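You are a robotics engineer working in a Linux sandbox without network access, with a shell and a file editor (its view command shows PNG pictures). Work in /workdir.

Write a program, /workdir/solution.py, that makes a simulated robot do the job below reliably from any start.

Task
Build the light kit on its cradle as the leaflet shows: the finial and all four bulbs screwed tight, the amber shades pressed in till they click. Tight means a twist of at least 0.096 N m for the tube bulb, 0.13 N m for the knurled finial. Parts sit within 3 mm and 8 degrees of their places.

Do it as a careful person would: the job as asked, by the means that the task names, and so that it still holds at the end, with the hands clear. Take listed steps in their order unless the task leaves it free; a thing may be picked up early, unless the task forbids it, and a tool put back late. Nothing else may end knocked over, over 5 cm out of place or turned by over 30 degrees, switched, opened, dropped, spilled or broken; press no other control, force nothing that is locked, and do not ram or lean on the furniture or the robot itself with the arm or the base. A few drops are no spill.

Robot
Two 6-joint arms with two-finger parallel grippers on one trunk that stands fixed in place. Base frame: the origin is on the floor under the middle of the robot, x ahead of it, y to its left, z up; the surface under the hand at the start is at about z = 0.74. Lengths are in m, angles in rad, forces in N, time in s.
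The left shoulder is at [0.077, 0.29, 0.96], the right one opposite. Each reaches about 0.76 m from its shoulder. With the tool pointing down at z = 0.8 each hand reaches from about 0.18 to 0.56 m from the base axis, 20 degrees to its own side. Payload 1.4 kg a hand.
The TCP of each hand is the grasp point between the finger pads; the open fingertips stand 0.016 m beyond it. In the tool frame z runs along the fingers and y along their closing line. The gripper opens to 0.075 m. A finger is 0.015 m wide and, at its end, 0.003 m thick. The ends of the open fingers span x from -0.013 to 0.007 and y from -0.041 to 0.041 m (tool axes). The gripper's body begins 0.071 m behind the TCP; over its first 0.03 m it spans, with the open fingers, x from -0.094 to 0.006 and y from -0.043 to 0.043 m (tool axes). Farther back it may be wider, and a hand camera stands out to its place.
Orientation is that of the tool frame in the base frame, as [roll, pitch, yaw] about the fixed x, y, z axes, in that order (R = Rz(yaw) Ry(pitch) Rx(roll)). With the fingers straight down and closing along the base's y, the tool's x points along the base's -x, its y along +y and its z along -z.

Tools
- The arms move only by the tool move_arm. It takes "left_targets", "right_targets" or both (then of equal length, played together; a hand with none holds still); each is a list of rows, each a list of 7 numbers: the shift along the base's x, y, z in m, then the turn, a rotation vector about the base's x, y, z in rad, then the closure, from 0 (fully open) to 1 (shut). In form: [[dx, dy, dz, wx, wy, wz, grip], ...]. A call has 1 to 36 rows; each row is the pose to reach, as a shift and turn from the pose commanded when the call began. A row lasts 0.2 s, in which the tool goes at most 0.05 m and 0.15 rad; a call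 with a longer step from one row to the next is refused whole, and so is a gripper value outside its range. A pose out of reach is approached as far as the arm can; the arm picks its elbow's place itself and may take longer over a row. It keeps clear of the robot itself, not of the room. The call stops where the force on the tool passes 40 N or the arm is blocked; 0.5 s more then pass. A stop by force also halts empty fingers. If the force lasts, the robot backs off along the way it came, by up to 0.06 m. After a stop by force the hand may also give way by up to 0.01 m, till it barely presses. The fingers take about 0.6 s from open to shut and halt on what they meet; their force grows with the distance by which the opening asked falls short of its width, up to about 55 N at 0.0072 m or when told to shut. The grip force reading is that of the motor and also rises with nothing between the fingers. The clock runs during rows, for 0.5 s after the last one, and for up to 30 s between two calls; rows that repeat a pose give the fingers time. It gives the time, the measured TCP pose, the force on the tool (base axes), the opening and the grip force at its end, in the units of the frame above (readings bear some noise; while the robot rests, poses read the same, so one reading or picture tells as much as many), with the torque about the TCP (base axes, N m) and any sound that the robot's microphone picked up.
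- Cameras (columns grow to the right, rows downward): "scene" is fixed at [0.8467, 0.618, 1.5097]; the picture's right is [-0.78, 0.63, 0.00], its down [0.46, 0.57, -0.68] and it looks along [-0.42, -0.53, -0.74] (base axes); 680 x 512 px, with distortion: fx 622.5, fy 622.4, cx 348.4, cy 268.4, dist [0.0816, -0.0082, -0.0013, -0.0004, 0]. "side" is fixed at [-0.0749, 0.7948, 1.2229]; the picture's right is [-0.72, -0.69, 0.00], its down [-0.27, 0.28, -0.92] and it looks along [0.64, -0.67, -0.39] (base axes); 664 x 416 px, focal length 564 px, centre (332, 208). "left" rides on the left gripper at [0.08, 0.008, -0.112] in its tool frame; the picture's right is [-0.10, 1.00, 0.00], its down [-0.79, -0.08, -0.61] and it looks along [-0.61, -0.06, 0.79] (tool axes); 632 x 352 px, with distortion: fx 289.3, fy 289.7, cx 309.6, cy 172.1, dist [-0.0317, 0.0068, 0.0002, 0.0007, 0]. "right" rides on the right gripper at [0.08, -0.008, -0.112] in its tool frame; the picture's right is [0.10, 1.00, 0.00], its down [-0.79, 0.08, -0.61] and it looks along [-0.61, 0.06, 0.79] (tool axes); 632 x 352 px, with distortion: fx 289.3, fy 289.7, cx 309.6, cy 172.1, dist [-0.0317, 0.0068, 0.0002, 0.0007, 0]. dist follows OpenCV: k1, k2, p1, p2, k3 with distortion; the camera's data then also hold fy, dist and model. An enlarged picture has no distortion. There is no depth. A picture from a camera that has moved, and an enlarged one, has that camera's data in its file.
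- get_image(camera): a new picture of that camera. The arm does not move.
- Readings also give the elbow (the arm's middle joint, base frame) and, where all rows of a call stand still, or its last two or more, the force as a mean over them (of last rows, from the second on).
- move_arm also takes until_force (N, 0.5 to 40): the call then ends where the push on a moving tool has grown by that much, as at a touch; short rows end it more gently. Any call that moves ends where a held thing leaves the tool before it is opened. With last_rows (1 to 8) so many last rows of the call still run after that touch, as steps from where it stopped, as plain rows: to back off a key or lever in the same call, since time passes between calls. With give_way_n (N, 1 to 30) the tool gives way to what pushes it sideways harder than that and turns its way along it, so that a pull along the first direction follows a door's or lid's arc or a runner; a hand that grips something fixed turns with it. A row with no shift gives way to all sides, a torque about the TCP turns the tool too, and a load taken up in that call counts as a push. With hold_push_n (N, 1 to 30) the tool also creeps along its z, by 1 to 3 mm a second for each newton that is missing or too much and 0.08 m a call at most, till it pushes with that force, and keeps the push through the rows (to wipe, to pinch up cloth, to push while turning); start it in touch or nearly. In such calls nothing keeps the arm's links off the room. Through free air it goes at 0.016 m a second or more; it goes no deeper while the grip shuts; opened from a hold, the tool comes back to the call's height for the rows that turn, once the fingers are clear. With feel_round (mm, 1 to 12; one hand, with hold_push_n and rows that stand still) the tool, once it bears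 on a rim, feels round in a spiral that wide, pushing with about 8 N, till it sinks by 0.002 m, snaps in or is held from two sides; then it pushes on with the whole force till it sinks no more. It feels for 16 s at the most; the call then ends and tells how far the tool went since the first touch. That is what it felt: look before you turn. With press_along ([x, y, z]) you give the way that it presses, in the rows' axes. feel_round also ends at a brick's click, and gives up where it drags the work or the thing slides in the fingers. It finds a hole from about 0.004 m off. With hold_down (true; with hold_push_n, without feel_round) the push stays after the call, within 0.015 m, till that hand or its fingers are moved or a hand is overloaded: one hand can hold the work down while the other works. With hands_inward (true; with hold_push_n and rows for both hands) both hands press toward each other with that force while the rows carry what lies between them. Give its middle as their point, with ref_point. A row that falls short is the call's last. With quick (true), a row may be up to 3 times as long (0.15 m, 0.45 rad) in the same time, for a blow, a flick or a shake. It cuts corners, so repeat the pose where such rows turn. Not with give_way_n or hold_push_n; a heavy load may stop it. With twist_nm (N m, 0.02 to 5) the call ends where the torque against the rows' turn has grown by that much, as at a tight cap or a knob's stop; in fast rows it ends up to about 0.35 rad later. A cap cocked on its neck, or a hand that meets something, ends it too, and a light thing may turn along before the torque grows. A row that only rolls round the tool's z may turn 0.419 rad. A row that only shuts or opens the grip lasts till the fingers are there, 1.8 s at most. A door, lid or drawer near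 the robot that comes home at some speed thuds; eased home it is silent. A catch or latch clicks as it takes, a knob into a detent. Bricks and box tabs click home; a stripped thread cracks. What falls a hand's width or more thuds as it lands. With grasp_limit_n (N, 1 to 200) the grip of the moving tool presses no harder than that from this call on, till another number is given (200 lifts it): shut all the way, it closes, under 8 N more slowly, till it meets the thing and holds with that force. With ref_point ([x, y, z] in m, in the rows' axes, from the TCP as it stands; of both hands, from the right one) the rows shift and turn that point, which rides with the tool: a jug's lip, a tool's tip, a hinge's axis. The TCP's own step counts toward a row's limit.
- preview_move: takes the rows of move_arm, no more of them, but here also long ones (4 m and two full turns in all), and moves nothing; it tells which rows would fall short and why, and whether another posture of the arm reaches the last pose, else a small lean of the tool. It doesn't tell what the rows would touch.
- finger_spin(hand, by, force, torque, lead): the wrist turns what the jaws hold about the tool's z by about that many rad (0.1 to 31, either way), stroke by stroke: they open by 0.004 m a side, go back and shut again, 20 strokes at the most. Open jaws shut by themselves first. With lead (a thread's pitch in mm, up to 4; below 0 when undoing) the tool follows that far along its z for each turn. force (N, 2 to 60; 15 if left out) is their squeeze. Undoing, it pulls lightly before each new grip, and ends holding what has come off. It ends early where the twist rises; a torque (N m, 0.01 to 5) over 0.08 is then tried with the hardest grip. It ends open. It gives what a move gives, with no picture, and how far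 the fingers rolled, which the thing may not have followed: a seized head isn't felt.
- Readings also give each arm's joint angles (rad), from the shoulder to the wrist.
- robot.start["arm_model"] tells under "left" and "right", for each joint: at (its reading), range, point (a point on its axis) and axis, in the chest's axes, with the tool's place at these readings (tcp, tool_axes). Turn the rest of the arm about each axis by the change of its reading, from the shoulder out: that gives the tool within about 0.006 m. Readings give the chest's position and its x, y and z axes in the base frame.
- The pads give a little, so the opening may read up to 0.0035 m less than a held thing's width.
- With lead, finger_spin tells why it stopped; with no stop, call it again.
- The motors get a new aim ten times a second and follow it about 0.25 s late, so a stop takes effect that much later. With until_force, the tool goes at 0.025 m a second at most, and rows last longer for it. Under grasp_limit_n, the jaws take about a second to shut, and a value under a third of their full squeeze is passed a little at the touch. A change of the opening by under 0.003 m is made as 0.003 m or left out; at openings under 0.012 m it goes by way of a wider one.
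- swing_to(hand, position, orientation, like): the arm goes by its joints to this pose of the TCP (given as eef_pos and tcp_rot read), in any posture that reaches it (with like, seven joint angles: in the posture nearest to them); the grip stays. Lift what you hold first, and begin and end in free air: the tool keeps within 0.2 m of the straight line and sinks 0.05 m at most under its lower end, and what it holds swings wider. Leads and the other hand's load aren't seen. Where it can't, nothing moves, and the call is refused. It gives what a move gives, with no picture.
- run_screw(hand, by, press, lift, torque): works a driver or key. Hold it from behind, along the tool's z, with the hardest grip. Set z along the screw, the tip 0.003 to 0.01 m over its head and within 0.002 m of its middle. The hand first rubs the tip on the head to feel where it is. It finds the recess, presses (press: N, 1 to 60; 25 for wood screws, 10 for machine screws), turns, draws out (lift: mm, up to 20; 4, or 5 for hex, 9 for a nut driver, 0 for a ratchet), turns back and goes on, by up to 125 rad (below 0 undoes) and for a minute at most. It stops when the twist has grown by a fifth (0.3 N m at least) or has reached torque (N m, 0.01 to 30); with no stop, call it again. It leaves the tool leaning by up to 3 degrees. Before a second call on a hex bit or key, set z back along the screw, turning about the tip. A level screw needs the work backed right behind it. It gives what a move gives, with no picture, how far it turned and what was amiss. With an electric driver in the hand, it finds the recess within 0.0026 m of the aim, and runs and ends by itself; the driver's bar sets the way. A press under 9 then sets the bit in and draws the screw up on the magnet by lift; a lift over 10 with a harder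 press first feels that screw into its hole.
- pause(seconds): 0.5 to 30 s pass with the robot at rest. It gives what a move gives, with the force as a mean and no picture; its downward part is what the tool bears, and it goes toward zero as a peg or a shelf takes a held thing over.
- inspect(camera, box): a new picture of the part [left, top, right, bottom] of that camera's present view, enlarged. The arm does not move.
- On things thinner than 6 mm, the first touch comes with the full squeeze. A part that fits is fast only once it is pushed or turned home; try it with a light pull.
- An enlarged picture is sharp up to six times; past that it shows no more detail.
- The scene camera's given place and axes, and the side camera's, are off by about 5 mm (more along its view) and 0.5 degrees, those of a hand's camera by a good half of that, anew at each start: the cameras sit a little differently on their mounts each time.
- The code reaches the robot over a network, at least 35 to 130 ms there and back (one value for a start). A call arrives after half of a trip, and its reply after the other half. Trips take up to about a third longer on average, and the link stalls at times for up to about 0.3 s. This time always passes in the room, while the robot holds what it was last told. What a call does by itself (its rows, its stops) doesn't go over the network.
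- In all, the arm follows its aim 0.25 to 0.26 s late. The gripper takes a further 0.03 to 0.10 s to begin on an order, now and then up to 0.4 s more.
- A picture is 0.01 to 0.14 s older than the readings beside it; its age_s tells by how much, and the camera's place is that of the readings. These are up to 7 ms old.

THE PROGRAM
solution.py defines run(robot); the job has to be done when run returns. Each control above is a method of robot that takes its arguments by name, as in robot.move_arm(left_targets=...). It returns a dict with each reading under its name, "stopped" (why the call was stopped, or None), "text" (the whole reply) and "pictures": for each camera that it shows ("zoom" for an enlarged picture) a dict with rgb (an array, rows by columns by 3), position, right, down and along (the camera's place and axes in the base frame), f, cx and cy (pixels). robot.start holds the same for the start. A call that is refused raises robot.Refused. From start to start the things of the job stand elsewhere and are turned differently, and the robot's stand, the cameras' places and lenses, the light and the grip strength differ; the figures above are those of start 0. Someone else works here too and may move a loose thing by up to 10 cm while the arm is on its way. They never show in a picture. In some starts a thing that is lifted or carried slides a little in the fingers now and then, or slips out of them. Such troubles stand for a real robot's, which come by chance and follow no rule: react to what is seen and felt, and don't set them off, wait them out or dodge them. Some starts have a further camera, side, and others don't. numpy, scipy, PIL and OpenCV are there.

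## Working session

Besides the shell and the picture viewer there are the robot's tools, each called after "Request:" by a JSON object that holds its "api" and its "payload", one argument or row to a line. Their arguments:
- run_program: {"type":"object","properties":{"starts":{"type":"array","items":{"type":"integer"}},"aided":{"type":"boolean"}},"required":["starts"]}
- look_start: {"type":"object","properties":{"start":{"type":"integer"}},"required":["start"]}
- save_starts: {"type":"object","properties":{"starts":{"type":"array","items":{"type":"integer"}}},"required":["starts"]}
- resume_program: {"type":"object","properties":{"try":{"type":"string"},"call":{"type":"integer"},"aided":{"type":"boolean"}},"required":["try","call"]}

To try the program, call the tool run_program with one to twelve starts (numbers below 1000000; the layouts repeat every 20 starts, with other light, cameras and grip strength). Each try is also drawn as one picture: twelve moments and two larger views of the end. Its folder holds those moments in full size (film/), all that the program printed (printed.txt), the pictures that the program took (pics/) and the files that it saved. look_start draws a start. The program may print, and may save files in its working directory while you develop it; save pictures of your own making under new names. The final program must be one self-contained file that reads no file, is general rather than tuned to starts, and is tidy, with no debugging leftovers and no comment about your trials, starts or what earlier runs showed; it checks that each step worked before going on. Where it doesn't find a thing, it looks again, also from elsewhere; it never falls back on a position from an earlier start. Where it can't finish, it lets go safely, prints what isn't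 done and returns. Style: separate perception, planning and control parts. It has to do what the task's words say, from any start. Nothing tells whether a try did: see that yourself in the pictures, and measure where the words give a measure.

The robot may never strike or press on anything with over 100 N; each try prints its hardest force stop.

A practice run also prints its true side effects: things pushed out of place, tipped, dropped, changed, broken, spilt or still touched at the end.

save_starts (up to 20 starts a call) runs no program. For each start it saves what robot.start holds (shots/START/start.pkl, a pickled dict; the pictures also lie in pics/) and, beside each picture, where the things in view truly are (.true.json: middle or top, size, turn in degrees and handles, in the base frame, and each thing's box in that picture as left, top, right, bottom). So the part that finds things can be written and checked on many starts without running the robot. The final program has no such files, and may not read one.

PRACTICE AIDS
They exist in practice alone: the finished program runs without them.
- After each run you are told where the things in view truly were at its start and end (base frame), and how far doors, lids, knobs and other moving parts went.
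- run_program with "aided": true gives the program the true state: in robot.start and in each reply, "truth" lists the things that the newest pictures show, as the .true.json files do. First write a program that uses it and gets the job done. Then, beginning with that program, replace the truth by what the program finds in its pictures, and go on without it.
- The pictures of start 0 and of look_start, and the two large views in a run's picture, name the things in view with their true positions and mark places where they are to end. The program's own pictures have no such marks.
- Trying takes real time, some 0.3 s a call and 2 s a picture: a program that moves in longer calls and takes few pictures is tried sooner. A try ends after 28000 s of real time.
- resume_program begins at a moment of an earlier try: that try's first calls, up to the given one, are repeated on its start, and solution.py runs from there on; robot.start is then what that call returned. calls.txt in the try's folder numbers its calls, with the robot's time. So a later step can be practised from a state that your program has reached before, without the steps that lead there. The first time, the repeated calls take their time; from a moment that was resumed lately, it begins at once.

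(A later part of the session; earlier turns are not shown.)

```bash
cd /workdir; cat dev/s4_belief.py
```

```text
# ============================================================================
# Perception: what the program believes about the kit, the parts and the arms
# ============================================================================
# All poses from here on are in the kit's frame, in which the board's top is z = 0.


def spread(shift_mm, turn_degrees):
    """Standard deviations of a pose; each argument is one number or three."""
    return np.r_[np.broadcast_to(shift_mm, 3) * MM, np.broadcast_to(turn_degrees, 3) * DEG]


class Belief:
    """The joint covariance of small corrections to a set of frames."""

    def __init__(self):
        self.frames, self.cov = [], np.zeros((0, 0))

    def enrol(self, frame, sigma):
        self.frames.append(frame)
        self.cov = block_diag(self.cov, np.diag(np.square(sigma)))
        return np.arange(len(self.cov) - len(sigma), len(self.cov))

    def fade(self, slot, sigma, kept=0.0):
        """Forgets all but the share `kept` of what is known about some corrections."""
        self.cov[slot] *= kept
        self.cov[:, slot] *= kept
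        self.loosen(slot, sigma * np.sqrt(1 - kept ** 2))

    def loosen(self, slot, sigma):
        self.cov[slot, slot] += np.square(sigma)

    def refresh(self):
        for frame in self.frames:
            frame.refresh()

    def correct(self, step):
        for frame in self.frames:
            frame.correct(step[frame.slot])
            frame.refresh()


class Frame:
    """An uncertain pose within a parent frame; its corrections turn it about the point `pivot`."""

    def __init__(self, belief, parent, local, sigma, pivot=(0, 0, 0)):
        self.belief, self.parent, self.local, self.pivot = belief, parent, local, pivot
        self.slot = belief.enrol(self, sigma)
        self.refresh()

    @property
    def above(self):
        return np.eye(4) if self.parent is None else self.parent.pose

    def refresh(self):
        self.pose = self.above @ self.local

    def correct(self, step):
        self.local = shifted(hinge(carry(self.local, self.pivot), step[3:]) @ self.local, step[:3])

    def own_twists(self):
        return twist_map(self.above[:3, :3], carry(self.pose, self.pivot))

    def twists(self):
        """How the frame moves with each of the belief's corrections."""
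        result = np.zeros((6, len(self.belief.cov))) if self.parent is None else self.parent.twists()
        result[:, self.slot] = self.own_twists()
        return result

    def put(self, at, sigma, parent=None, pivot=(0, 0, 0)):
        """Starts afresh from the pose `at`."""
        self.parent, self.pivot = parent, pivot
        self.local = inv(self.above) @ at
        self.belief.fade(self.slot, sigma)
        self.belief.refresh()


class Thing(Frame, Solid):
    """A solid whose pose is estimated. `support` is the share of its outline that the last look confirmed."""

    def __init__(self, belief, kind, at, sigma):
        Solid.__init__(self, kind, at)
        Frame.__init__(self, belief, None, at, sigma)
        self.support, self.mounted = np.nan, False


class BoardFrame(Frame, Board):
    """The board, which may lie a little off its usual place under the kit."""


class Joints(Frame):
    """The tool's pose as the motors read it, corrected for each joint's offset, sag, play and drift."""
    PLAY = 0.004
    DRIFT = np.array([1.0, 1.0, 1.0, 2.0, 2.0, 2.0]) * 0.001
    SAG = np.array([0, 0, 0, 0.012, 0.025, 0])

    def __init__(self, belief, parent, linkage):
        self.linkage, self.angles, self.slack = linkage, linkage.rest, np.zeros(6)
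        self.reading, self.terms = linkage.home, np.zeros((4, 6))
        self.terms[1] = self.SAG
        self.factors = np.array([np.ones(6), linkage.loads(self.angles), self.slack, np.ones(6)])
        sigma = np.r_[np.full(6, 0.025), 0.002 + self.SAG / 2, np.full(6, 0.002), self.DRIFT]
        super().__init__(belief, parent, linkage.home, sigma)

    @property
    def errors(self):
        return (self.factors * self.terms).sum(0)

    def read(self, angles, reading):
        travel, self.angles, self.reading = angles - self.angles, angles, reading
        self.slack = np.clip(self.slack + 2 * travel / self.PLAY, -1, 1)
        self.factors[1:3] = self.linkage.loads(angles), self.slack
        kept = 0.97 * np.exp(-np.abs(travel).sum())
        self.terms[3] *= kept
        self.belief.fade(self.slot[-6:], self.DRIFT, kept)
        self.belief.refresh()

    def refresh(self):
        true, self.points, self.axes = self.linkage.forward(self.angles + self.errors)
        self.local = true @ inv(self.linkage.forward(self.angles)[0]) @ self.reading
        super().refresh()

    def correct(self, step):
        self.terms += step.reshape(4, 6)

    def own_twists(self):
        screws = twist_map(self.above[:3, :3], self.above[:3, 3]) @ np.c_[np.cross(self.points, self.axes), self.axes].T
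        return np.hstack([screws * factor for factor in self.factors])


def read_tool(reply, name):
    return pose(Rotation.from_euler("xyz", reply[name + "_tcp_rot"]).as_matrix(), reply[name + "_eef_pos"])


class Arm:
    """Where an arm's fingers and its camera truly are."""

    def __init__(self, belief, base, name, start):
        chest = pose(nearest_rotation(np.array(start["chest axes"]).T), start["chest position"])
        self.name, self.linkage = name, Linkage(start["arm_model"][name], chest)
        self.given_mount = inv(read_tool(start, name)) @ View(start["pictures"][name]).pose
        self.foot = Frame(belief, base, np.eye(4), spread(5, 0.9), self.linkage.points[0])
        self.joints = Joints(belief, self.foot, self.linkage)
        self.tool = Frame(belief, self.joints, np.eye(4), spread(3, 2.5))
        self.camera = Frame(belief, self.tool, self.given_mount, spread(4, 0.3))
        self.read(start)

    def read(self, reply):
        self.opening = reply[self.name + "_grip_width"]
        self.joints.read(np.array(reply[self.name + "_joint angles"])[Linkage.JOINTS], read_tool(reply, self.name))

    def read_view(self, view):
        self.joints.read(self.joints.angles, view.pose @ inv(self.given_mount))

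    @property
    def shoulder(self):
        return carry(self.foot.pose, self.linkage.points[0])

    def angles_for(self, tools):
        """The joint readings at a stack of true tool poses, leaving out sag; and the elbow's bend."""
        angles, bend = self.linkage.inverse(inv(self.foot.pose) @ tools @ inv(self.tool.local))
        return angles - self.joints.terms[0], bend - self.joints.terms[0, 2]

    def commands_for(self, tools, forces):
        """The poses to command so that the soft arm stands at true tool poses while forces act on the tool."""
        offsets, sag = self.joints.terms[:2]
        commands = []
        for tool, force, angles in zip(tools, forces, self.angles_for(tools)[0]):
            give = sag * self.linkage.loads(angles) + \
                (sag + 1 / Linkage.STIFFNESS) * self.linkage.torques(angles, force @ self.foot.pose[:3, :3])
            error = self.linkage.forward(angles + offsets)[0] @ inv(self.linkage.forward(angles - give)[0])
            commands.append(inv(self.foot.pose @ error) @ tool @ inv(self.tool.local))
        return commands


@dataclass
class Sight:
    """A view, the frame of its camera, some bodies, and a function that predicts their outline in it."""
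    view: View
    camera: Frame
    bodies: list
    predict: callable


def match_outline(sight, cov, narrowing):
    """Finds the edges near one sight's outline.

    Gives, for each body seen: the body, its twists against the camera, the information
    matrix and vector about that twist, and how well each of its points was confirmed.
    """
    view = sight.view
    view.pose = sight.camera.pose
    outline = sight.predict(view)
    if not len(outline):
        return []
    pull = view.pull(outline.points, outline.normals)
    lever, f = np.c_[pull, np.cross(outline.points, pull)], view.f[0]
    twists = {k: sight.bodies[k].twists() - sight.camera.twists() for k in np.unique(outline.owner)}
    doubt = np.zeros(len(outline))
    for k, twist in twists.items():
        own = outline.owner == k
        doubt[own] = np.sqrt(((lever[own] @ (twist @ cov @ twist.T)) * lever[own]).sum(1))
    tolerance = 1 + 0.2 * MM * norm(pull)
    reach = np.maximum(np.minimum(3 * doubt, 0.048 * f) * narrowing, 2 * tolerance)
    offset, weight = find_edges(view, outline, np.minimum(reach, 16))
    confirmed = np.minimum(2 * weight, 1) * (np.abs(offset) < reach / 2)
    weight = 0.4 * weight * (reach <= 16) / (1 + (4 * offset / reach) ** 2)
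    matches = []
    for k, twist in twists.items():
        own = outline.owner == k
        weighted = lever[own].T * weight[own] * np.clip(5 * confirmed[own].mean() - 0.75, 0, 1)
        middle = outline.points[own].mean(0)
        misfit = twist_map(np.eye(3), middle) @ np.c_[np.diag(spread(0.12, 0.2)), np.r_[0.003 * (middle - view.eye), 0, 0, 0]]
        soften = np.linalg.inv(np.eye(6) + weighted @ lever[own] @ misfit @ misfit.T)
        matches.append((sight.bodies[k], twist, soften @ weighted @ lever[own], soften @ weighted @ offset[own],
                        confirmed[own]))
    return matches


def fit(belief, sights, rounds=8):
    """Corrects the belief till the outlines lie on the pictures' edges; tells how well each body was confirmed."""
    prior, total = np.linalg.inv(belief.cov), np.zeros(len(belief.cov))
    for narrowing in np.geomspace(1, 0.1, rounds):
        information, vector, confirmed = prior.copy(), -prior @ total, {}
        for sight in sights:
            for body, twist, matrix, pull, marks in match_outline(sight, belief.cov, narrowing):
                used = np.flatnonzero(twist.any(0))
                information[np.ix_(used, used)] += twist[:, used].T @ matrix @ twist[:, used]
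                vector += twist.T @ pull
                confirmed[body] = np.r_[confirmed.get(body, []), marks]
        step = np.linalg.solve(information, vector)
        belief.correct(step)
        total += step
    cov = np.linalg.inv(information)
    belief.cov = (cov + cov.T) / 2
    return confirmed


def snap(belief, sight):
    """Where the outline's place in the picture is too uncertain for `fit`, moves it as a whole onto the best edges.

    The sight's first body stands for all of them.
    """
    view = sight.view
    view.pose = sight.camera.pose
    outline = sight.predict(view)
    if len(outline) < 15:
        return
    point = outline.points[norm(outline.pixels - outline.pixels.mean(0)).argmin()]
    pull = view.pull(np.array([point, point]), np.eye(2))
    lever = np.c_[pull, np.cross(point, pull)] @ (sight.bodies[0].twists() - sight.camera.twists())
    doubt = lever @ belief.cov @ lever.T
    if np.trace(doubt) > 3 ** 2:
        belief.correct(belief.cov @ lever.T @ np.linalg.solve(doubt + np.eye(2), best_shift(view, outline, doubt)))


KIT = [("body", 0 * UP), ("stud", 0 * UP)] + [("socket", spot) for spot in SOCKET_SPOTS]
PARTS = dict(cap=1, neck=1, finial=1, cup=4, sleeve=4, bulb=4, shade=4)


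class Scene:
    """The kit, its parts and the two arms, kept up to date from readings and pictures."""
    FIXED = spread(0.05, 0.05)
    AHEAD = np.array([0.5, 0, 0.74 - TABLE])    # the frame's origin in the base frame, till the kit is found

    def __init__(self, robot):
        self.robot, self.belief = robot, Belief()
        self.base = Frame(self.belief, None, pose(p=-self.AHEAD), self.FIXED)
        self.arms = {name: Arm(self.belief, self.base, name, robot.start) for name in ("left", "right")}
        self.board = BoardFrame(self.belief, None, np.eye(4), spread((0.5, 0.5, 0.05), (0.02, 0.02, 0.1)))
        self.things = []
        self.lost = []      # spots near which a part went missing

    def add(self, kind, at, sigma):
        self.things.append(Thing(self.belief, kind, at, sigma))
        return self.things[-1]

    def forget(self, part):
        if part in self.things:
            self.things.remove(part)
            self.lost.append(part.foot * (1, 1, 0))

    def attach(self, arm, part, height):
        """Lets a part ride with the fingers, which have centred it at some height above its foot."""
        local, pivot = inv(arm.tool.pose) @ part.pose, UP * height
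        local = hinge(carry(local, pivot), between(local[:3, 2], unit(local[:3, 2] * (1, 0, 1)))) @ local
        local = shifted(local, -carry(local, pivot) * (0, 1, 0))
        part.put(arm.tool.pose @ local, spread((0.7, 0.4, 0.7), (0.4, 1.5, 0.4)), arm.tool, pivot)

    def without(self, part):
        return [thing for thing in self.things if thing is not part]

    def missing(self):
        """The kinds of which not all parts are accounted for."""
        return [kind for kind, count in PARTS.items() if sum(thing.kind == kind for thing in self.things) < count]

    def read(self, reply):
        for arm in self.arms.values():
            arm.read(reply)

    def hidden(self, view, points):
        return np.any([hand_cover(arm.tool.pose, arm.opening)(view, points) for arm in self.arms.values()], 0)

    def picture(self, arm, box=None):
        reply = self.robot.get_image(camera=arm.name) if box is None else \
            self.robot.inspect(camera=arm.name, box=[int(side) for side in box])
        view = View(next(iter(reply["pictures"].values())))
        view.call = self.robot.calls  # DEV
        arm.read_view(view)
        view.pose = arm.camera.pose
        return view

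    def close_up(self, arm, view, points):
        """An enlarged picture of the part of `view` that shows some points."""
        pixels = view.project(points)
        half = np.clip((np.ptp(pixels, axis=0) / view.size).max() * 0.7, 0.1, 0.5) * view.size
        middle = np.clip((pixels.min(0) + pixels.max(0)) / 2, half, view.size - half)
        return self.picture(arm, np.r_[middle - half, middle + half])

    def sight(self, arm, view, bodies):
        return Sight(view, arm.camera, bodies,
                     lambda seen: predict_outline(seen, bodies, self.things, self.board, self.hidden))

    def rate(self, view, solid, motions, others):
        """How like a solid the view is after each of a stack of small motions."""
        outline = predict_outline(view, [solid], others + [solid], self.board, self.hidden, spacing=4.0)
        return likeness(view, outline, motions, max(1.5, 0.8 * MM * view.f[0] / norm(solid.middle - view.eye)))

    def track(self, view, part, motions):
        """Moves a part by the one of some motions that makes it clearly more like the view, if there is one."""
        travel = norm(carry(motions, part.points) - part.points).mean(1)
        scores = self.rate(view, part, motions, self.without(part)) - 2 * travel - 0.4 * norm(rotvec(motions[:, :3, :3]))
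        DEV.sought(part, scores, travel < 1.5 * MM, motions)  # DEV
        if scores.max() > 1.15 * scores[travel < 1.5 * MM].max(initial=0) + 0.08:
            part.put(motions[scores.argmax()] @ part.pose, spread(1.2, 1.5), part.parent, part.pivot)

    def align(self, arm, views, part=None):
        """Fits everything to some views that were taken from one place."""
        sights = [self.sight(arm, view, [self.board] + self.things) for view in views]
        confirmed = fit(self.belief, sights)
        for thing in self.things:
            marks = confirmed.get(thing, [])
            thing.support = np.mean(marks) if len(marks) >= 15 else np.nan
        DEV.looked(self, arm, sights, confirmed, part)  # DEV
        for view in views:
            view.pose = arm.camera.pose

    def in_view(self, view, solid, others):
        """The share of a solid's outline that a view can show."""
        whole = predict_outline(view, [solid], [solid], self.board, margin=-2000)
        return len(predict_outline(view, [solid], others + [solid], self.board, self.hidden)) / max(len(whole), 1)

    def look(self, arm, part=None, motions=None):
        """Fits everything to a new picture, and to an enlarged one of a part, which may have made one of `motions`."""
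        views = [self.picture(arm)]
        snap(self.belief, self.sight(arm, views[0], [self.board] + self.things))
        views[0].pose = arm.camera.pose
        if motions is not None:
            self.track(views[0], part, motions)
        if part is not None:
            views.append(self.close_up(arm, views[0], part.points))
        self.align(arm, views, part)
        return views[0]

    def audit(self, arm, view):
        """Forgets the loose things that the last look didn't confirm and an enlarged picture doesn't show either."""
        for thing in [t for t in self.things if t.support < 0.15 and not (t.mounted or t.parent)]:
            if self.in_view(view, thing, self.without(thing)) > 0.6:
                seen = self.close_up(arm, view, thing.points)
                score = self.rate(seen, thing, shifts_within(3 * MM, 0.5 * MM), self.without(thing)).max()
                DEV.say('audit', thing.kind, thing.foot * 1000, 'sup %.2f score %.2f' % (thing.support, score))  # DEV
                if score < 0.12:
                    self.forget(thing)

    def look_at_standing(self, arm, part):
        """Looks at a loose part, which may have been nudged; tells whether it is there."""
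        self.belief.loosen(part.slot, spread((0.5, 0.5, 0.1), 0.1))
        self.audit(arm, self.look(arm, part, shifts_within(8 * MM, MM)))
        return part in self.things and part.support > 0.2

    def look_at_mounted(self, arm, part):
        """Looks at a part on the kit, which may sit higher or lower than thought; tells whether it is there."""
        self.belief.loosen(part.slot, spread((0.1, 0.1, 0.5), 0.1))
        self.look(arm, part, pose(p=np.outer(np.arange(-8, 30, 0.5) * MM, UP)))
        return not part.support < 0.2

    def look_at_held(self, arm, part):
        """Looks at a part between the fingers, which may have slid or tipped there; tells whether it is there."""
        tool = arm.tool.pose
        self.belief.loosen(part.slot, spread((0.4, 0.1, 0.4), (0.1, 0.6, 0.1)))
        self.look(arm, part, np.array([hinge(tool[:3, 3], tool[:3, 1] * tilt * DEG) @ pose(p=-part.axis * slide * MM)
                                       for tilt in range(-18, 19, 2) for slide in range(-6, 33)]))
        return part.support > 0.25

    def look_at_fingers(self, arm):
        """Finds out more about where the hand's camera sits against its fingers."""
        view = self.picture(arm)
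        tips = carry(arm.tool.pose, np.array([(0, -45, 16), (0, 45, 16), (-35, 0, -24)]) * MM)
        sights = [Sight(seen, arm.camera, [arm.tool], lambda v: finger_outline(v, arm.tool.pose, arm.opening))
                  for seen in (view, self.close_up(arm, view, tips))]
        fit(self.belief, sights)

    def find_kit(self, arm):
        """Looks for the kit and, if it is in view, makes its frame that of the scene."""
        view = self.picture(arm)
        mask = open_parts(view, [], self.board, self.hidden)
        spots, scores = scan(view, mask, "body", (-0.25, -0.6), (0.3, 0.6))
        best, kit, shifts = 0, None, shifts_within(30 * MM, 3 * MM)
        for yaw in np.arange(-45, 45, 3) * DEG:
            guess = pose(turn(yaw * UP), spots[scores.argmax()])
            solids = [Solid(kind, guess @ pose(p=spot)) for kind, spot in KIT]
            fits = likeness(view, predict_outline(view, solids, solids, Board(guess), spacing=6.0), shifts, 2.5, mask)
            if fits.max() > best:
                best, kit = fits.max(), shifts[fits.argmax()] @ guess
        DEV.say('kit', scores.max(), best, kit[:3, 3] + self.AHEAD, rotvec(kit[:3, :3]) / DEG)  # DEV
        if best < 0.15:
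            return False
        self.base.put(inv(kit) @ self.base.pose, spread((25, 25, 8), (0.3, 0.3, 4)), pivot=kit[:3, 3] + self.AHEAD)
        kit_things = [self.add(kind, pose(p=spot), self.FIXED) for kind, spot in KIT]
        for thing in kit_things:
            thing.mounted = True
        self.look(arm)
        self.look(arm, kit_things[0])
        if np.nanmean([0] + [thing.support for thing in kit_things]) > 0.3:
            return True
        self.things = []
        self.base.put(pose(p=-self.AHEAD), self.FIXED)
        return False

    def has_room(self, kind, spot, margin):
        """Whether a part could stand on a spot without touching anything else on the ground."""
        return all(norm((thing.foot - spot)[:2]) > thing.shape.r[:2].max() + SHAPES[kind].r[:2].max() + margin
                   for thing in self.things if thing.foot[2] < 0.01 and (thing.kind, kind) != ("holder", "bulb"))

    def confirm(self, arm, view, kind, spot):
        """Takes an enlarged picture of a spot; if a part of some kind stands there, adds it to the scene."""
        guess, shifts = Solid(kind, pose(p=spot)), shifts_within(4 * MM, 0.5 * MM)
        seen = self.close_up(arm, view, guess.points)
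        scores = self.rate(seen, guess, shifts, self.things)
        DEV.confirmed(seen, guess, shifts, scores)  # DEV
        if scores.max() < 0.15:
            return False
        at, known = shifts[scores.argmax()] @ guess.pose, list(self.things)
        if kind == "bulb" and self.has_room("holder", spot, 0):
            self.add("holder", at, spread((4, 4, 0.1), 0.1))
        part = self.add(kind, shifted(at, UP * 3 * MM * (len(self.things) > len(known))), spread((4, 4, 0.5), 0.1))
        self.align(arm, [seen], part)
        DEV.tell('   fitted', part)  # DEV
        if not part.support > 0.45:
            self.things = known
        return part in self.things

    def discover(self, arm, region):
        """Adds the missing parts that stand in the camera's view, within a rectangle."""
        view = self.look(arm)
        self.audit(arm, view)
        mask = open_parts(view, self.things, self.board, self.hidden)
        maps = {kind: scan(view, mask, kind, *region, self.board) for kind in self.missing()}
        refuted = 0
        while refuted < 6 and self.missing():
            kind = max(self.missing(), key=lambda k: maps[k][1].max())
            spots, scores = maps[kind]
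            spot = spots[scores.argmax()]
            if scores.max() < 0.1:
                break
            DEV.coarse = scores.max()  # DEV
            scores[norm(spots - spot) < 1.2 * SHAPES[kind].radius] = 0
            if not self.has_room(kind, spot, -3 * MM) or self.in_view(view, Solid(kind, pose(p=spot)), self.things) < 0.6:
                continue
            if self.confirm(arm, view, kind, spot):
                mask *= open_parts(view, self.things[-1:], self.board, self.hidden)
                for other, (places, ratings) in maps.items():
                    some = np.flatnonzero(ratings > 0.1)
                    u, v = np.clip(view.project(places[some] + UP * SHAPES[other].height / 2), 0, view.size - 1).astype(int).T
                    ratings[some] *= 0.3 + 0.7 * mask[v, u]
            else:
                refuted += 1
```

```bash
cd /workdir; cat dev/s3_vision.py dev/s6_control.py
```

```text
# ============================================================================
# Perception: pictures and outlines
# ============================================================================


class View:
    """One picture with its lens; `pose` is that of the camera (x right, y down, z along)."""

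    def __init__(self, picture):
        self.rgb = np.asarray(picture["rgb"], np.float32)
        self.smooth = cv2.GaussianBlur(self.rgb, (0, 0), 0.8)
        self.size = np.array(self.rgb.shape[1::-1])
        self.f = np.array([picture["f"], picture.get("fy") or picture["f"]])
        self.centre = np.array([picture["cx"], picture["cy"]]) - 0.5
        dist = picture.get("dist")
        self.dist = np.zeros(5) if dist is None else np.asarray(dist, float)
        axes = np.array([picture["right"], picture["down"], picture["along"]], float).T
        self.pose = pose(nearest_rotation(axes), picture["position"])

    @property
    def eye(self):
        return self.pose[:3, 3]

    def local(self, points):
        return (points - self.eye) @ self.pose[:3, :3]

    def project(self, points):
        """Pixels of points; what lies behind or far beside the camera falls far outside."""
        p = self.local(np.asarray(points))
        x, y = np.clip(p[..., 0] / np.maximum(p[..., 2], 1e-6), -2, 2), np.clip(p[..., 1] / np.maximum(p[..., 2], 1e-6), -2, 2)
        k1, k2, p1, p2, k3 = self.dist
        r2 = x * x + y * y
        scale = 1 + r2 * (k1 + r2 * (k2 + r2 * k3))
        return np.stack([x * scale + 2 * p1 * x * y + p2 * (r2 + 2 * x * x),
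                         y * scale + 2 * p2 * x * y + p1 * (r2 + 2 * y * y)], -1) * self.f + self.centre

    def rays(self, pixels):
        flat = ((np.asarray(pixels, float) - self.centre) / self.f).reshape(-1, 1, 2)
        if self.dist.any():
            flat = cv2.undistortPoints(flat, np.eye(3), self.dist)
        return unit(np.c_[flat[:, 0], np.ones(len(flat))]) @ self.pose[:3, :3].T

    def inside(self, pixels, margin=3):
        return ((pixels > margin) & (pixels < self.size - 1 - margin)).all(-1)

    def colours(self, pixels):
        """Interpolated colours at an array of pixels (rows x columns x 2)."""
        return cv2.remap(self.smooth, pixels.astype(np.float32), None, cv2.INTER_LINEAR,
                         borderMode=cv2.BORDER_REPLICATE)

    def pull(self, points, normals):
        """How many pixels each point goes along its picture normal per metre along the base's axes."""
        base = self.project(points)
        return np.stack([((self.project(points + 1e-5 * axis) - base) * normals).sum(1) / 1e-5
                         for axis in np.eye(3)], 1)


class Solid:
    """A shape at a pose."""

    def __init__(self, kind, at):
        self.kind, self.shape, self.pose = kind, SHAPES[kind], at

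    @property
    def foot(self):
        return self.pose[:3, 3]

    @property
    def axis(self):
        return self.pose[:3, 2]

    @property
    def middle(self):
        return self.foot + self.axis * self.shape.height / 2

    @property
    def bound(self):
        return np.hypot(self.shape.radius, self.shape.height / 2)

    @property
    def points(self):
        """Points on the rings of its profile."""
        around = np.arange(16) * np.pi / 8
        return carry(self.pose, np.vstack([np.c_[r * np.cos(around), r * np.sin(around), z + 0 * around]
                                           for r, z in zip(self.shape.r, self.shape.z)]))

    def contour(self, view, spacing):
        """Outline points and tangents, about `spacing` pixels apart."""
        step = spacing * norm(self.middle - view.eye) / view.f[0]
        points, tangents = self.shape.contour(carry(inv(self.pose), view.eye), step)
        return carry(self.pose, points), tangents @ self.pose[:3, :3].T

    def trace(self, eye, rays):
        """Where rays enter the solid: their indices, distances (per band) and the colours met first."""
        to_middle = self.middle - eye
        near = np.flatnonzero(to_middle @ to_middle - np.maximum(rays @ to_middle, 0) ** 2 < self.bound ** 2)
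        start, ways = carry(inv(self.pose), eye), rays[near] @ self.pose[:3, :3]
        t = self.shape.crossings(start, ways)
        hit = np.isfinite(t).any(1)
        near, ways, t = near[hit], ways[hit], t[hit]
        band = t.argmin(1)
        outward = unit((start + ways * t.min(1)[:, None]) * (1, 1, 0))
        normal = self.shape.normal[band]
        facing_up = normal[:, 0] * (outward @ self.pose[2, :3]) + normal[:, 1] * self.pose[2, 2]
        return near, t, self.shape.paint[band] * (0.62 + 0.38 * facing_up)[:, None]


class Board:
    """The blue board that carries the cradle; its pose is that of the kit."""
    kind = "board"

    def __init__(self, at):
        self.pose = at

    def contour(self, view, spacing):
        points, tangents = [], []
        for a, b in zip(BOARD, np.roll(BOARD, -1, axis=0)):
            share = np.linspace(0.02, 0.98, int(norm(b - a) / 0.012))[:, None]
            points.append(np.c_[a + share * (b - a), 0 * share])
            tangents.append(np.tile(np.r_[unit(b - a), 0], (len(share), 1)))
        return carry(self.pose, np.vstack(points)), np.vstack(tangents) @ self.pose[:3, :3].T

    def covers(self, points, margin=0.0):
        local = carry(inv(self.pose), points)[..., :2]
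        return ((local > BOARD.min(0) - margin) & (local < BOARD.max(0) + margin)).all(-1)


def paint_rays(eye, rays, solids, board):
    """Distance to the first opaque solid, the colour to expect, and how sure that is, from -2 to 2."""
    t = (board.pose[2, 3] - eye[2]) / np.minimum(rays[:, 2], -1e-6)
    ground = eye + rays * t[:, None]
    colour = np.where(board.covers(ground)[:, None], COLOURS["board"], COLOURS["table"])
    sure = np.select([board.covers(ground), board.covers(ground, 0.02)], [2, 1], -2)
    depth = np.full(len(rays), np.inf)
    for solid in sorted(solids, key=lambda s: s.shape.clear):
        index, t, paint = solid.trace(eye, rays)
        if solid.shape.clear:
            kept = 0.5 ** (t < depth[index, None]).sum(1)[:, None]
            colour[index] = colour[index] * kept + (paint + COLOURS["amber"]) / 2 * (1 - kept)
            sure[index] = np.minimum(sure[index], 1)
        else:
            front = t.min(1, initial=np.inf) < depth[index]
            index = index[front]
            depth[index], colour[index], sure[index] = t[front].min(1, initial=np.inf), paint[front], not solid.shape.shiny
    return depth, colour, sure


def hand_cover(tool, opening, margin=1.5 * MM):
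    """A function that tells which points a hand at pose `tool` hides from a view."""
    blocks = [PALM_BLOCK] + [on_finger(b, side, opening) for b in FINGER_BLOCKS for side in (-1, 1)]
    faces = [ConvexHull(block).equations for block in blocks]

    def hidden(view, points):
        eye, points = carry(inv(tool), view.eye), carry(inv(tool), points)
        covered = np.zeros(len(points), bool)
        for face in faces:
            outside, rate = face[:, :3] @ eye + face[:, 3] - margin, (points - eye) @ face[:, :3].T
            t = -outside / np.where(rate == 0, 1e-12, rate)
            covered |= np.where(rate < 0, t, 0).max(1) < np.where(rate >= 0, t, 1).min(1).clip(max=1)
        return covered

    return hidden


@dataclass
class Outline:
    """Visible edge points of some bodies in one view."""
    owner: np.ndarray       # index of the body
    points: np.ndarray
    pixels: np.ndarray
    normals: np.ndarray     # in the picture
    before: np.ndarray      # expected colour on the side from which the normal comes
    step: np.ndarray        # expected change of colour along the normal
    known: np.ndarray       # whether that change can be foreseen

    def __getitem__(self, keep):
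        return Outline(*(value[keep] for value in vars(self).values()))

    def __len__(self):
        return len(self.owner)


def predict_outline(view, bodies, solids, board, hidden=None, spacing=6.0, margin=3):
    """The edges of `bodies` that neither `solids` nor the function `hidden` cover up."""
    owner, points, tangents = [np.zeros(0, int)], [np.zeros((0, 3))], [np.zeros((0, 3))]
    tags = [np.zeros(0)]  # DEV
    for index, body in enumerate(bodies):
        if isinstance(body, Solid):
            reach = 1.5 * body.bound * view.f[0] / max(view.local(body.middle)[2], 0.01)
            if not view.inside(view.project(body.middle), margin - reach):
                continue
        p, t = body.contour(view, spacing)
        owner.append(np.full(len(p), index))
        points.append(p)
        tangents.append(t)
        tags.append(body.shape.last if isinstance(body, Solid) else np.zeros(len(p)))  # DEV
    owner, points, tangents = np.concatenate(owner), np.vstack(points), np.vstack(tangents)
    pixels = view.project(points)
    along = (view.project(points + 1e-4 * tangents) - pixels) * norm(points - view.eye)[:, None] / (1e-4 * view.f[0])
    keep = view.inside(pixels, margin) & (norm(along) > 0.15)
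    if hidden is not None:
        keep[keep] = ~hidden(view, points[keep])
    owner, points, pixels, normals = owner[keep], points[keep], pixels[keep], unit(along[keep])[:, ::-1] * (1, -1)
    if not len(owner):
        return Outline(owner, points, pixels, normals, points, points, owner > 0)
    rays = view.rays(np.vstack([pixels, pixels - 1.5 * normals, pixels + 1.5 * normals]))
    depth, colour, sure = (x.reshape(3, len(owner), *x.shape[1:]) for x in paint_rays(view.eye, rays, solids, board))
    outline = Outline(owner, points, pixels, normals, colour[1], colour[2] - colour[1], sure[1] + sure[2] >= 2)
    good = (depth[0] > norm(points - view.eye) - 2 * MM) & (norm(outline.step) > 35)
    predict_outline.tags = np.concatenate(tags)[keep][good]  # DEV
    return outline[good]


def finger_outline(view, tool, opening):
    """The straight edges of the dark fingers of a hand at pose `tool`."""
    points, tangents, within = [], [], []
    for side, (index, count) in itertools.product((-1, 1), enumerate((12, 14, 16 * (opening > 0.04), 3))):
        a, b, inner = carry(tool, on_finger(FINGER_EDGES[index], side, opening))
        points += list(np.linspace(a, b, count))
        tangents += [unit(b - a)] * count
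        within += [inner] * count
    points, count = np.array(points), len(points)
    pixels = view.project(points)
    normals = unit(view.project(points + 1e-4 * np.array(tangents)) - pixels)[:, ::-1] * (1, -1)
    normals *= np.sign(((pixels - view.project(within)) * normals).sum(1))[:, None]
    outline = Outline(np.zeros(count, int), points, pixels, normals, *np.ones((2, count, 3)), np.ones(count, bool))
    return outline[view.inside(pixels)]


def edge_strength(view, outline, reach):
    """How like the expected edge the picture is at whole-pixel offsets -reach..reach along the normals."""
    offsets = np.arange(-reach - 1, reach + 2)
    line = outline.pixels[:, None] + offsets[:, None] * outline.normals[:, None]
    side = 1.5 * (outline.normals[:, ::-1] * (-1, 1))[:, None]
    colours = (view.colours(line - side) + view.colours(line) + view.colours(line + side)) / 3
    change = (colours[:, 2:] - colours[:, :-2]) / 2
    signed = (change * unit(outline.step)[:, None]).sum(2)
    return np.where(outline.known[:, None], signed - 0.5 * np.sqrt(np.maximum(norm(change) ** 2 - signed ** 2, 0)),
                    0.7 * norm(change))


def find_edges(view, outline, reach):
    """Offset along the normal to the best edge within each point's reach, and a weight from 0 (none) to 1."""
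    widest = int(np.ceil(reach.max()))
    strength = edge_strength(view, outline, widest + 1)
    before, here, after = strength[:, :-2], strength[:, 1:-1], strength[:, 2:]
    offsets = np.arange(-widest, widest + 1)
    share = np.abs(offsets) / np.ceil(reach)[:, None]
    merit = ((here >= before) & (here > after) & (share <= 1)) * np.sqrt(np.maximum(here, 0)) * np.exp(-share ** 2)
    best = np.arange(len(outline)), merit.argmax(1)
    a, b, c = before[best], here[best], after[best]
    offset = offsets[best[1]] + np.clip(0.5 * (a - c) / np.minimum(a - 2 * b + c, -1e-6), -0.5, 0.5)
    return offset, np.clip((b - 2.5) / 6, 0, 1) * (merit[best] > 0)


def best_shift(view, outline, doubt):
    """The shift in the picture that lays the outline best on edges; `doubt` is the shift's covariance in pixels."""
    gx, gy = (cv2.Sobel(view.smooth, cv2.CV_32F, *d, scale=1 / 8) for d in ((1, 0), (0, 1)))
    reach = int(min(3 * np.sqrt(doubt.diagonal().max()) + 2, 0.25 * view.size[0]))
    stride = max(1, reach // 25)
    pad = ((reach, reach), (reach, reach), (0, 0))
    gx, gy = (np.pad(cv2.blur(g, (stride + 1, stride + 1)) * (stride + 1) ** 0.5, pad) for g in (gx, gy))
    total = 0
    for k in np.linspace(0, len(outline) - 1, min(len(outline), 500)).astype(int):
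        u, v = np.round(outline.pixels[k]).astype(int)
        window = np.s_[v:v + 2 * reach + 1:stride, u:u + 2 * reach + 1:stride]
        change = gx[window] * outline.normals[k, 0] + gy[window] * outline.normals[k, 1]
        total = total + np.clip(change @ unit(outline.step[k]) if outline.known[k] else 0.5 * norm(change), -4, 8)
    shifts = np.stack(np.meshgrid(*[np.arange(-reach, reach + 1, stride)] * 2), -1).reshape(-1, 2)
    unlikely = ((shifts @ np.linalg.inv(doubt + np.eye(2) * stride ** 2)) * shifts).sum(1)
    return shifts[np.argmax(total.ravel() * np.exp(-unlikely / 30))]


def open_parts(view, solids, board, hidden):
    """A picture that is 1 where neither the solids nor the function `hidden` fill the view, else 0."""
    pixels = np.stack(np.meshgrid(*(np.arange(0, size, 2) for size in view.size)), -1)
    rays = view.rays(pixels.reshape(-1, 2))
    filled = np.isfinite(paint_rays(view.eye, rays, solids, board)[0]) | hidden(view, view.eye + 0.25 * rays)
    coarse = cv2.erode(1 - filled.reshape(pixels.shape[:2]).astype(np.float32), np.ones((3, 3)))
    return cv2.resize(coarse, view.size.tolist())


def likeness(view, outline, motions, blur, mask=None):
    """How like the outline the picture is, up to 1, after each of a stack of motions.

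    Colours are compared `blur` pixels to either side of it, and only where `mask` is 1.
    """
    if not len(outline):
        return np.zeros(len(motions))
    pixels = view.project(carry(motions, outline.points))
    before, after = (view.colours(pixels + side * blur * outline.normals) for side in (-1, 1))
    signed, size = ((after - before) * unit(outline.step)).sum(2), norm(after - before)
    tint = np.log((before + after + 40) / (2 * outline.before + outline.step + 40))
    shade = tint.mean(2)
    alike = np.exp(-(shade / 0.7) ** 2 - (norm(tint - shade[..., None]) / 0.45) ** 2)
    merit = np.where(outline.known, (2 * signed - size) * np.where(2 * signed > size, alike, 1), 0.5 * size) / (size + 20)
    seen = view.inside(pixels) * 1.0
    if mask is not None:
        seen *= cv2.remap(mask, pixels.astype(np.float32), None, cv2.INTER_NEAREST)
    return (np.maximum(merit, -0.3) * seen).sum(1) / (0.7 * seen.sum(1) + 0.3 * len(outline) + 10)


def grid(low, high, step):
    """Spots on the ground that fill a rectangle."""
    x, y = (np.arange(a + step / 2, b, step) for a, b in zip(low, high))
    return np.stack(np.meshgrid(x, y, 0.0), -1).reshape(-1, 3)


def shifts_within(reach, step):
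    """A stack of level shifts."""
    return pose(p=grid([-reach - step / 2] * 2, [reach + step / 2] * 2, step))


def scan(view, mask, kind, low, high, board=None):
    """Spots within a rectangle, and how well the view shows a thing of some kind standing at each.

    Without `board`, the thing is taken to stand on a board wherever it is.
    """
    tile = 0.06
    spots, scores, offsets = [], [], grid([-tile / 2] * 2, [tile / 2] * 2, 2.5 * MM)
    for centre in grid(low, np.add(high, tile / 2), tile):
        solid, under = Solid(kind, pose(p=centre)), board or Board(pose(p=centre))
        shifts = offsets + np.where(under.covers(centre + offsets), 0, TABLE)[:, None] * UP
        outline = predict_outline(view, [solid], [solid], under, spacing=3.0, margin=-40)
        outline.known[:] = True
        spots.append(centre + shifts)
        scores.append(likeness(view, outline, pose(p=shifts), 1.5, mask))
    spots, scores = np.vstack(spots), np.concatenate(scores)
    return spots, scores * (spots[:, :2] < high).all(1)


# ============================================================================
# Control
# ============================================================================


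class Setback(Exception):
    """A step went wrong in a way that another attempt may mend."""


class Hand:
    """Moves one hand to true poses in the kit's frame."""
    FREE = np.zeros(3)
    ROWS = 24       # in one call, so that it turns by less than half a turn

    def __init__(self, robot, scene, name):
        self.robot, self.scene, self.name, self.arm = robot, scene, name, scene.arms[name]
        self.closure, self.reply = 0.0, robot.start
        self.part = None                # what it carries
        self.load = self.FREE           # the force on the tool for which the present command allows
        self.shortfall = np.zeros(6)    # how much further it was told to go than it went

    @property
    def pose(self):
        return self.arm.tool.pose

    @property
    def twist(self):
        """The torque, in N m, with which the hand turns something clockwise as seen from above."""
        return self.reply[self.name + "_ft_torque"][2]

    @property
    def heard(self):
        return str(self.reply.get("heard", ""))

    def send(self, shifts, **options):
        """Plays rows of six numbers with the present grip; tells why they were stopped, or None."""
        rows, before = [[*map(float, shift), self.closure] for shift in shifts], self.arm.joints.reading
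        self.reply = self.robot.move_arm(**{self.name + "_targets": rows}, **options)
        self.scene.read(self.reply)
        self.shortfall = self.shortfall + shifts[-1] - gap(before, self.arm.joints.reading)
        stop = self.reply["stopped"]
        DEV.moved(self, rows, options)  # DEV
        if stop:
            self.load, self.shortfall = self.FREE, np.zeros(6)
        if self.part and ("left the tool" in (stop or "") or self.arm.opening < self.part.shape.radius / 2):
            raise Setback(f"the {self.part.kind} left the fingers")
        return stop

    def follow(self, poses, loads=None, **options):
        """Goes through poses, one a row, bearing a force at each; tells why it was stopped, or None."""
        loads = np.broadcast_to(self.FREE if loads is None else loads, (len(poses), 3))
        poses = within_limits(self.arm, poses)
        commands = self.arm.commands_for(np.concatenate([[self.pose], poses]), np.vstack([self.load, loads]))
        self.load = loads[-1]
        for first in range(0, len(poses), self.ROWS):
            stop = self.send([gap(commands[first], T) for T in commands[first + 1:first + 1 + self.ROWS]], **options)
            if stop:
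                return stop
        return None

    def glide(self, goal, **options):
        """Goes straight to a pose."""
        return self.follow(pace([self.pose, goal], 0.015, 0.1), **options)

    def travel(self, goal):
        """Goes to a pose over everything that stands in between."""
        points = hand_points(self.arm.opening)
        if self.part:
            points = np.vstack([points, carry(inv(self.pose), self.part.points)])
        relief = Relief(self.scene.without(self.part), 15 * MM)
        relief.top = np.maximum(relief.top, max((SHAPES[kind].height for kind in self.scene.missing()), default=TABLE))
        stop = self.follow(pace(plan_route(self.pose, goal, points, relief), 0.03, 0.12))
        if stop:
            raise Setback(f"the {self.name} hand was {stop}")

    def settle(self, goal, sideways, upward):
        """Corrects the soft arm's place till it is near enough to a pose; fails if something is in its way."""
        self.shortfall = np.zeros(6)
        for _ in range(6):
            error = gap(self.pose, goal)
            if norm(error[:2]) < sideways and abs(error[2]) < upward and norm(error[3:5]) < 1.2 * DEG:
                return
            if norm(self.shortfall[:3]) > 30 * MM:
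                break
            self.glide(goal)
        error = gap(self.pose, goal)
        DEV.say('unsettled', error * 1000, self.shortfall * 1000)  # DEV
        if norm(error[:2]) > sideways + 2 * MM or abs(error[2]) > upward + 3 * MM:
            self.ease()
            raise Setback(f"the {self.name} hand doesn't get to its place")

    def ease(self):
        """Takes back the part of its last commands that the hand couldn't follow."""
        rows = 1 + int(max(norm(self.shortfall[:3]) / 0.03, norm(self.shortfall[3:]) / 0.1))
        self.send(np.outer(np.arange(1, rows + 1) / rows, -self.shortfall))
        self.shortfall = np.zeros(6)

    def lower(self, goal):
        """Goes down to a pose, or till the hand meets something."""
        for _ in range(4):
            height, self.shortfall = self.pose[2, 3], np.zeros(6)
            if not self.glide(goal, until_force=4) and self.shortfall[2] < -3 * MM:
                self.shortfall *= (0, 0, 0.7, 0, 0, 0)
                self.ease()
            if self.pose[2, 3] < goal[2, 3] + 7 * MM or self.pose[2, 3] > height - MM:
                return

    def press(self, force):
        """Pushes down on what it holds, up to a force in N, and lets up again, without leaving its place.

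        The push leans a little with the fingers, which spares the soft wrist.
        """
        outward = unit((self.pose[:3, 3] - self.arm.shoulder) * (1, 1, 0))
        way = UP - 0.45 * (self.pose[:3, 2] @ outward) * outward
        levels = np.arange(force, 0, -0.5)
        commands = self.arm.commands_for(np.array([self.pose] * len(levels)), np.outer(levels, way))
        peak = next(level for level, T in zip(levels, commands) if norm(gap(commands[-1], T)[:3]) < 0.19)
        shares = np.r_[np.linspace(0, 1, 14)[1:], 1, np.linspace(1, 0, 10)]
        DEV.say('press', peak)  # DEV
        self.follow(np.array([self.pose] * len(shares)), np.outer(shares * peak, way))

    def screw_poses(self, place, angles):
        """The poses that follow the thread of a place clockwise by some angles."""
        drops = np.outer(angles * THREADS[place.kind][0] / (2 * np.pi), UP)
        return shifted(hinge(place.foot, -np.outer(angles, UP)) @ self.pose, -drops)

    def turn_screw(self, place, last_yaw, push=0.0):
        """Turns what it holds clockwise as far as a yaw, pushing with some N; tells whether it met resistance."""
        angle = yaw_of(self.pose) - last_yaw
        poses = self.screw_poses(place, np.linspace(0, angle, 2 + int(abs(angle) / 0.125))[1:])
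        stop = self.follow(poses, push * UP, twist_nm=0.14)
        if push and not stop:
            self.follow(self.pose[None])
        return bool(stop) or self.twist > 0.14

    def tighten(self, place, last_yaw):
        """Turns on in small steps till the twist is well over what is tight; gives the highest twist felt."""
        highest = 0
        for _ in range(14):
            if highest > THREADS[place.kind][1] + 0.2 or yaw_of(self.pose) < last_yaw - 5 * DEG:
                break
            self.follow(self.screw_poses(place, np.array([3, 3]) * DEG))
            highest = max(highest, self.twist)
            print('%.2f' % self.twist, end=' ')  # DEV
        return highest

    def set_opening(self, width):
        """Sets the opening for the next move."""
        self.closure = float(np.clip(1 - width / 0.075, 0, 1))

    def open(self, width):
        self.part = None
        self.set_opening(width)
        self.send(np.zeros((1, 6)))

    def holds(self, kind):
        """Whether the opening is that of fingers shut on a part of some kind."""
        return self.closure == 1 and -7 * MM < self.arm.opening - 2 * SHAPES[kind].radius < 2 * MM

    def squeeze(self, kind):
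        self.closure = 1.0
        self.send(np.zeros((1, 6)), grasp_limit_n=GRIPS[kind].force)
        if not self.holds(kind):
            raise Setback(f"the fingers missed the {kind}")
```

```bash
cd /workdir; cat dev/devkit.py dev/build.py dev/lg.sh dev/ed.py dev/rp.py dev/show.py; cat cfg.py dev/cfg.py 2>/dev/null; ls runs | tail -12; du -sh runs; df -h /workdir | tail -1
```

```text
import pickle, os, sys, time, json
np.set_printoptions(precision=2, suppress=True, linewidth=170)
class Proxy:
    def __init__(s, robot): s._r = robot; s.start = robot.start; s.Refused = robot.Refused; s.calls = 0; s.truth = dict(robot.start).get('truth'); s.time = robot.start['time']
    def __getattr__(s, name):
        f = getattr(s._r, name)
        def call(**kw):
            r = f(**kw); s.calls += 1
            if r.get('truth') is not None: s.truth = r['truth']
            s.time = r.get('time', s.time)
            return r
        return call
class Dev:
    robot = None; n = 0; verbose = 1; images = True; log = []
    def wrap(s, robot): s.robot = Proxy(robot); return s.robot
    def say(s, *a, **k): print('[%d %.0fs]' % (s.robot.calls, s.robot.time), *a, flush=True, **k)
    stop_after = None; resume = None
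    skip = False
    def missing(s, job):
        s.say('missing', job.scene.missing())
        if s.skip:
            for kind in job.scene.missing():
                print('Setback SKIP', kind); s.robot.get_image(camera='scene')
                PARTS[kind] -= 1; job.todo.remove([p for p in job.todo if p.kind == kind][-1])
            if s.skip == job.todo[0].name: pass
    def setback(s, job): s.save(job, 'setback')
    def enough(s, job): return s.stop_after and s.stop_after not in [p.name for p in job.todo]
    def plan(s, part, goal, p): s.say('PLAN', goal.name, p.arm.name, (part.foot[:2] * 1000).round(), 'c%.2f' % p.cost, p.height, (np.array([p.lean, p.take_yaw, p.put_yaw, *p.sweep]) / DEG).round())
    def run(s, robot):
        robot = s.wrap(robot); out = sys.stdout; sys.stdout = open('log.txt', 'w', buffering=1)
        try:
            if s.resume:
                start = os.getcwd().split('_start')[-1]
                job = s.load(s.resume.replace('#', start))
            else: job = Job(robot)
            job.work()
        except Exception:
            import traceback; print('Setback CRASH', traceback.format_exc())
        finally:
            sys.stdout = out; L = open('log.txt').read().split('\n')
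            print('%d calls %.0f s;' % (robot.calls, robot.time), sum(l.startswith('Done') for l in L), 'done;', *[l[:100] for l in L if 'Setback' in l][:8], L[-2][:100])
    def looked(s, scene, arm, sights, confirmed, part=None):
        s.n += 1
        allm = np.concatenate([[0.], *confirmed.values()])
        low = ['%s%.2f' % (getattr(b, 'kind', 'tool'), np.mean(m)) for b, m in confirmed.items() if len(m) >= 15 and np.mean(m) < 0.25 and getattr(b, 'kind', '') in PARTS and not b.mounted]
        if s.verbose and (low or s.verbose > 1): s.say('look', s.n, arm.name, '%d pts %.2f' % (len(allm), allm.mean()), *low)
        with open('looks.pkl', 'ab') as f:
            pickle.dump(dict(n=s.n, arm=arm.name, calls=[g.view.call for g in sights], cam=arm.camera.pose, board=scene.board.pose, things=[(t.kind, t.pose, t.parent is not None, t.support) for t in scene.things], hands=[(a.tool.pose, a.opening) for a in scene.arms.values()], part=scene.things.index(part) if part in scene.things else None), f)
        if not s.images: return
        ims = []
        for g in sights:
            v = g.view; v.pose = g.camera.pose; o = g.predict(v); im = v.rgb.astype(np.uint8).copy()
            for p in o.pixels: cv2.circle(im, tuple(np.round(p * 16).astype(int).tolist()), 14, (255, 0, 0), -1, cv2.LINE_AA, 4)
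            ims.append(cv2.resize(im, (632, 352)))
        cv2.imwrite('look%03d.jpg' % s.n, np.hstack(ims)[:, :, ::-1], [cv2.IMWRITE_JPEG_QUALITY, 88])
    def moved(s, hand, rows, options):
        r = hand.reply; h = hand.name
        if s.verbose > 1 or r['stopped'] or 'reach' in r['text'] or 'heard' in r:
            extra = [l for l in r['text'].split('\n') if not l.startswith(('left_', 'right_', 'time', 'chest', 'left joints', 'right joints'))]
            s.say(h[0], len(rows), 'rows', hand.pose[:3, 3] * 1000, 'F', np.array(r[h + '_contact_force']), 'T', np.array(r[h + '_ft_torque']), 'w %.1f g %.0f' % (r[h + '_grip_width'] * 1000, r[h + '_gripper_force']), options or '', *[e[:150] for e in extra])
    def sought(s, part, scores, slight, motions):
        if scores.max() > 1.1 * scores[slight].max(initial=0) + 0.03: s.say('JUMP', part.kind, '%.2f>%.2f' % (scores.max(), scores[slight].max()), gap(part.pose, motions[scores.argmax()] @ part.pose) * 1000)
    def confirmed(s, view, guess, shifts, scores):
        s.say('confirm', guess.kind, '%.2f %.2f' % (s.coarse, scores.max()), ((guess.foot + shifts[scores.argmax(), :3, 3]) * 1000).round())
    def tell(s, tag, part):
        s.say(tag, '#%d' % s.n, part.kind, (part.foot * 1000).round(1), 'tilt', (part.axis[:2] / DEG).round(1), 'sup %.2f' % part.support)
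    def save(s, obj, tag=''):
        class P(pickle.Pickler):
            def persistent_id(p, o):
                if isinstance(o, type) and globals().get(o.__name__) is o: return ('cls', o.__name__)
                if isinstance(o, Shape): return ('shape', [k for k, v in SHAPES.items() if v is o][0])
                if o is s.robot: return ('robot', '')
                if isinstance(o, dict) and 'pictures' in o and 'text' in o: return ('reply', {k: v for k, v in o.items() if k != 'pictures'})
        with open('ck%04d.pkl' % s.robot.calls, 'wb') as f: P(f).dump((obj, s.robot.calls, s.n))
        s.say('checkpoint', tag)
    def load(s, path):
        class U(pickle.Unpickler):
            def persistent_load(u, pid): return {'cls': lambda n: globals()[n], 'shape': lambda n: SHAPES[n], 'robot': lambda n: s.robot, 'reply': lambda d: d}[pid[0]](pid[1])
        obj, calls, s.n = U(open(path, 'rb')).load()
        if s.robot: s.robot.calls = calls
        return obj
DEV = Dev()
def nominal(scene):
    c = np.array([.523, .16]); parts = {}
    def add(k, x, y, z=0.):
        t = scene.add(k, pose(p=(x - c[0], y - c[1], z)), spread((1, 1, .1), .1)); parts.setdefault(k, []).append(t)
    add('cap', .383, .16); add('neck', .383, .228); add('finial', .383, .092)
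    for x in (.503, .593):
        for y in (-.11, -.02): add('cup', x, y)
    for y in (.296, .354, .412, .47): add('sleeve', .413, y)
    for y in (.035, -.028, -.091, -.154): add('bulb', .413, y, .003); add('holder', .413, y)
    for x in (.498, .593):
        for y in (.335, .43): add('shade', x, y)
    return parts
import glob,sys,re,os
os.chdir(os.path.dirname(os.path.abspath(__file__)))
def build(extra=None,final=False,out='../solution.py'):
    src=''.join(open(f).read() for f in sorted(glob.glob('s[0-9]_*.py')))
    if final: src=''.join(l for l in src.splitlines(True) if not l.rstrip().endswith('# DEV'))
    for e in extra or []: src+='\n\n'+open(e).read()
    open(out,'w').write(src.rstrip()+'\n')
if __name__=='__main__':
    a=sys.argv[1:]
    build(['devkit.py'],out='lib.py')
    if a==['final']: build(final=True)
    elif a: build(['devkit.py']+[x for x in a if x!='dev'])
#!/bin/bash
# lg.sh RUN : compact log
sed -e 's/ rows \[/ r [/' -e "s/{'until_force': [0-9]*} stopped in row \([0-9]*\).*/UF\1/" -e "s/{'twist_nm': [0-9.]*} stopped in row \([0-9]*\).*/TW\1/" -e 's/  */ /g' -e 's/\[ /[/g' -e 's/0000000000000001//' /workdir/runs/$1/log.txt | grep -v -e checkpoint | cut -c1-${2:-170}
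F=dict(a='s1_base.py',m='s2_models.py',v='s3_vision.py',b='s4_belief.py',p='s5_plan.py',c='s6_control.py',j='s7_job.py',k='devkit.py')
def sub(key, old, new):
    path='/workdir/dev/'+F[key]; s=open(path).read(); assert s.count(old)==1, (path, s.count(old), old); open(path,'w').write(s.replace(old,new))
def cut(key, start, end, new):
    """replace from start up to (not including) end"""
    path='/workdir/dev/'+F[key]; s=open(path).read(); assert s.count(start)==1, (path, s.count(start), start)
    i=s.index(start); j=s.index(end,i+1) if end else len(s); open(path,'w').write(s[:i]+new+s[j:])
"""offline replay of looks"""
from lib import *
import glob
def looks(run):
    out=[]
    with open(f'/workdir/runs/{run}/looks.pkl','rb') as f:
        while True:
            try: out.append(pickle.load(f))
            except EOFError: return out
@functools.cache
def pics(run):
    calls=[int(l.split()[0]) for l in open(f'/workdir/runs/{run}/calls.txt') if l[0].isdigit() and l.split()[3] in('get_image','inspect')]
    files=sorted((f for f in glob.glob(f'/workdir/runs/{run}/pics/*.png') if not f.split('/')[-1].startswith('000')),key=lambda f:int(f.split('/')[-1].split('_')[0]))
    return dict(zip(calls[::-1],files[::-1]))
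def view_of(run,call,cam=None,first=0):
    p=pics(run)[call]
    d=json.load(open(p[:-4]+'.json')); d['rgb']=cv2.imread(p)[:,:,::-1]; v=View(d)
    if cam is not None: v.pose=cam
    return v
def world(L):
    solids=[Solid(k,T) for k,T,_,_ in L['things']]; covers=[hand_cover(*h) for h in L['hands']]
    return solids,Board(L['board']),lambda v,p:np.any([c(v,p) for c in covers],0)
import sys,cv2,numpy as np
ims=[]; half=False
for a in sys.argv[1:]:
    if a=='-z': half=True
    elif 'start' in a: d=a
    else: ims.append(cv2.imread(f'/workdir/runs/{d}/look{int(a):03d}.jpg'))
if half:
    ims=[i[:,-632:] for i in ims]; ims+=[ims[0]*0]*(len(ims)%2); ims=[np.hstack(ims[k:k+2]) for k in range(0,len(ims),2)]
im=np.vstack([i if i.shape[1]>700 else np.hstack([i,i*0]) for i in ims])
cv2.imwrite('/workdir/tmp/a.png',cv2.resize(im,None,fx=.8,fy=.8,interpolation=cv2.INTER_AREA))
DEV.skip = True
021_start12
021_start15
021_start17
022_start15
022_start17
022_start18
023_start1
023_start15
023_start17
023_start18
023_start19
023_start7
2.1G	runs
/dev/vda        252G  3.5G   78G   5% /
```

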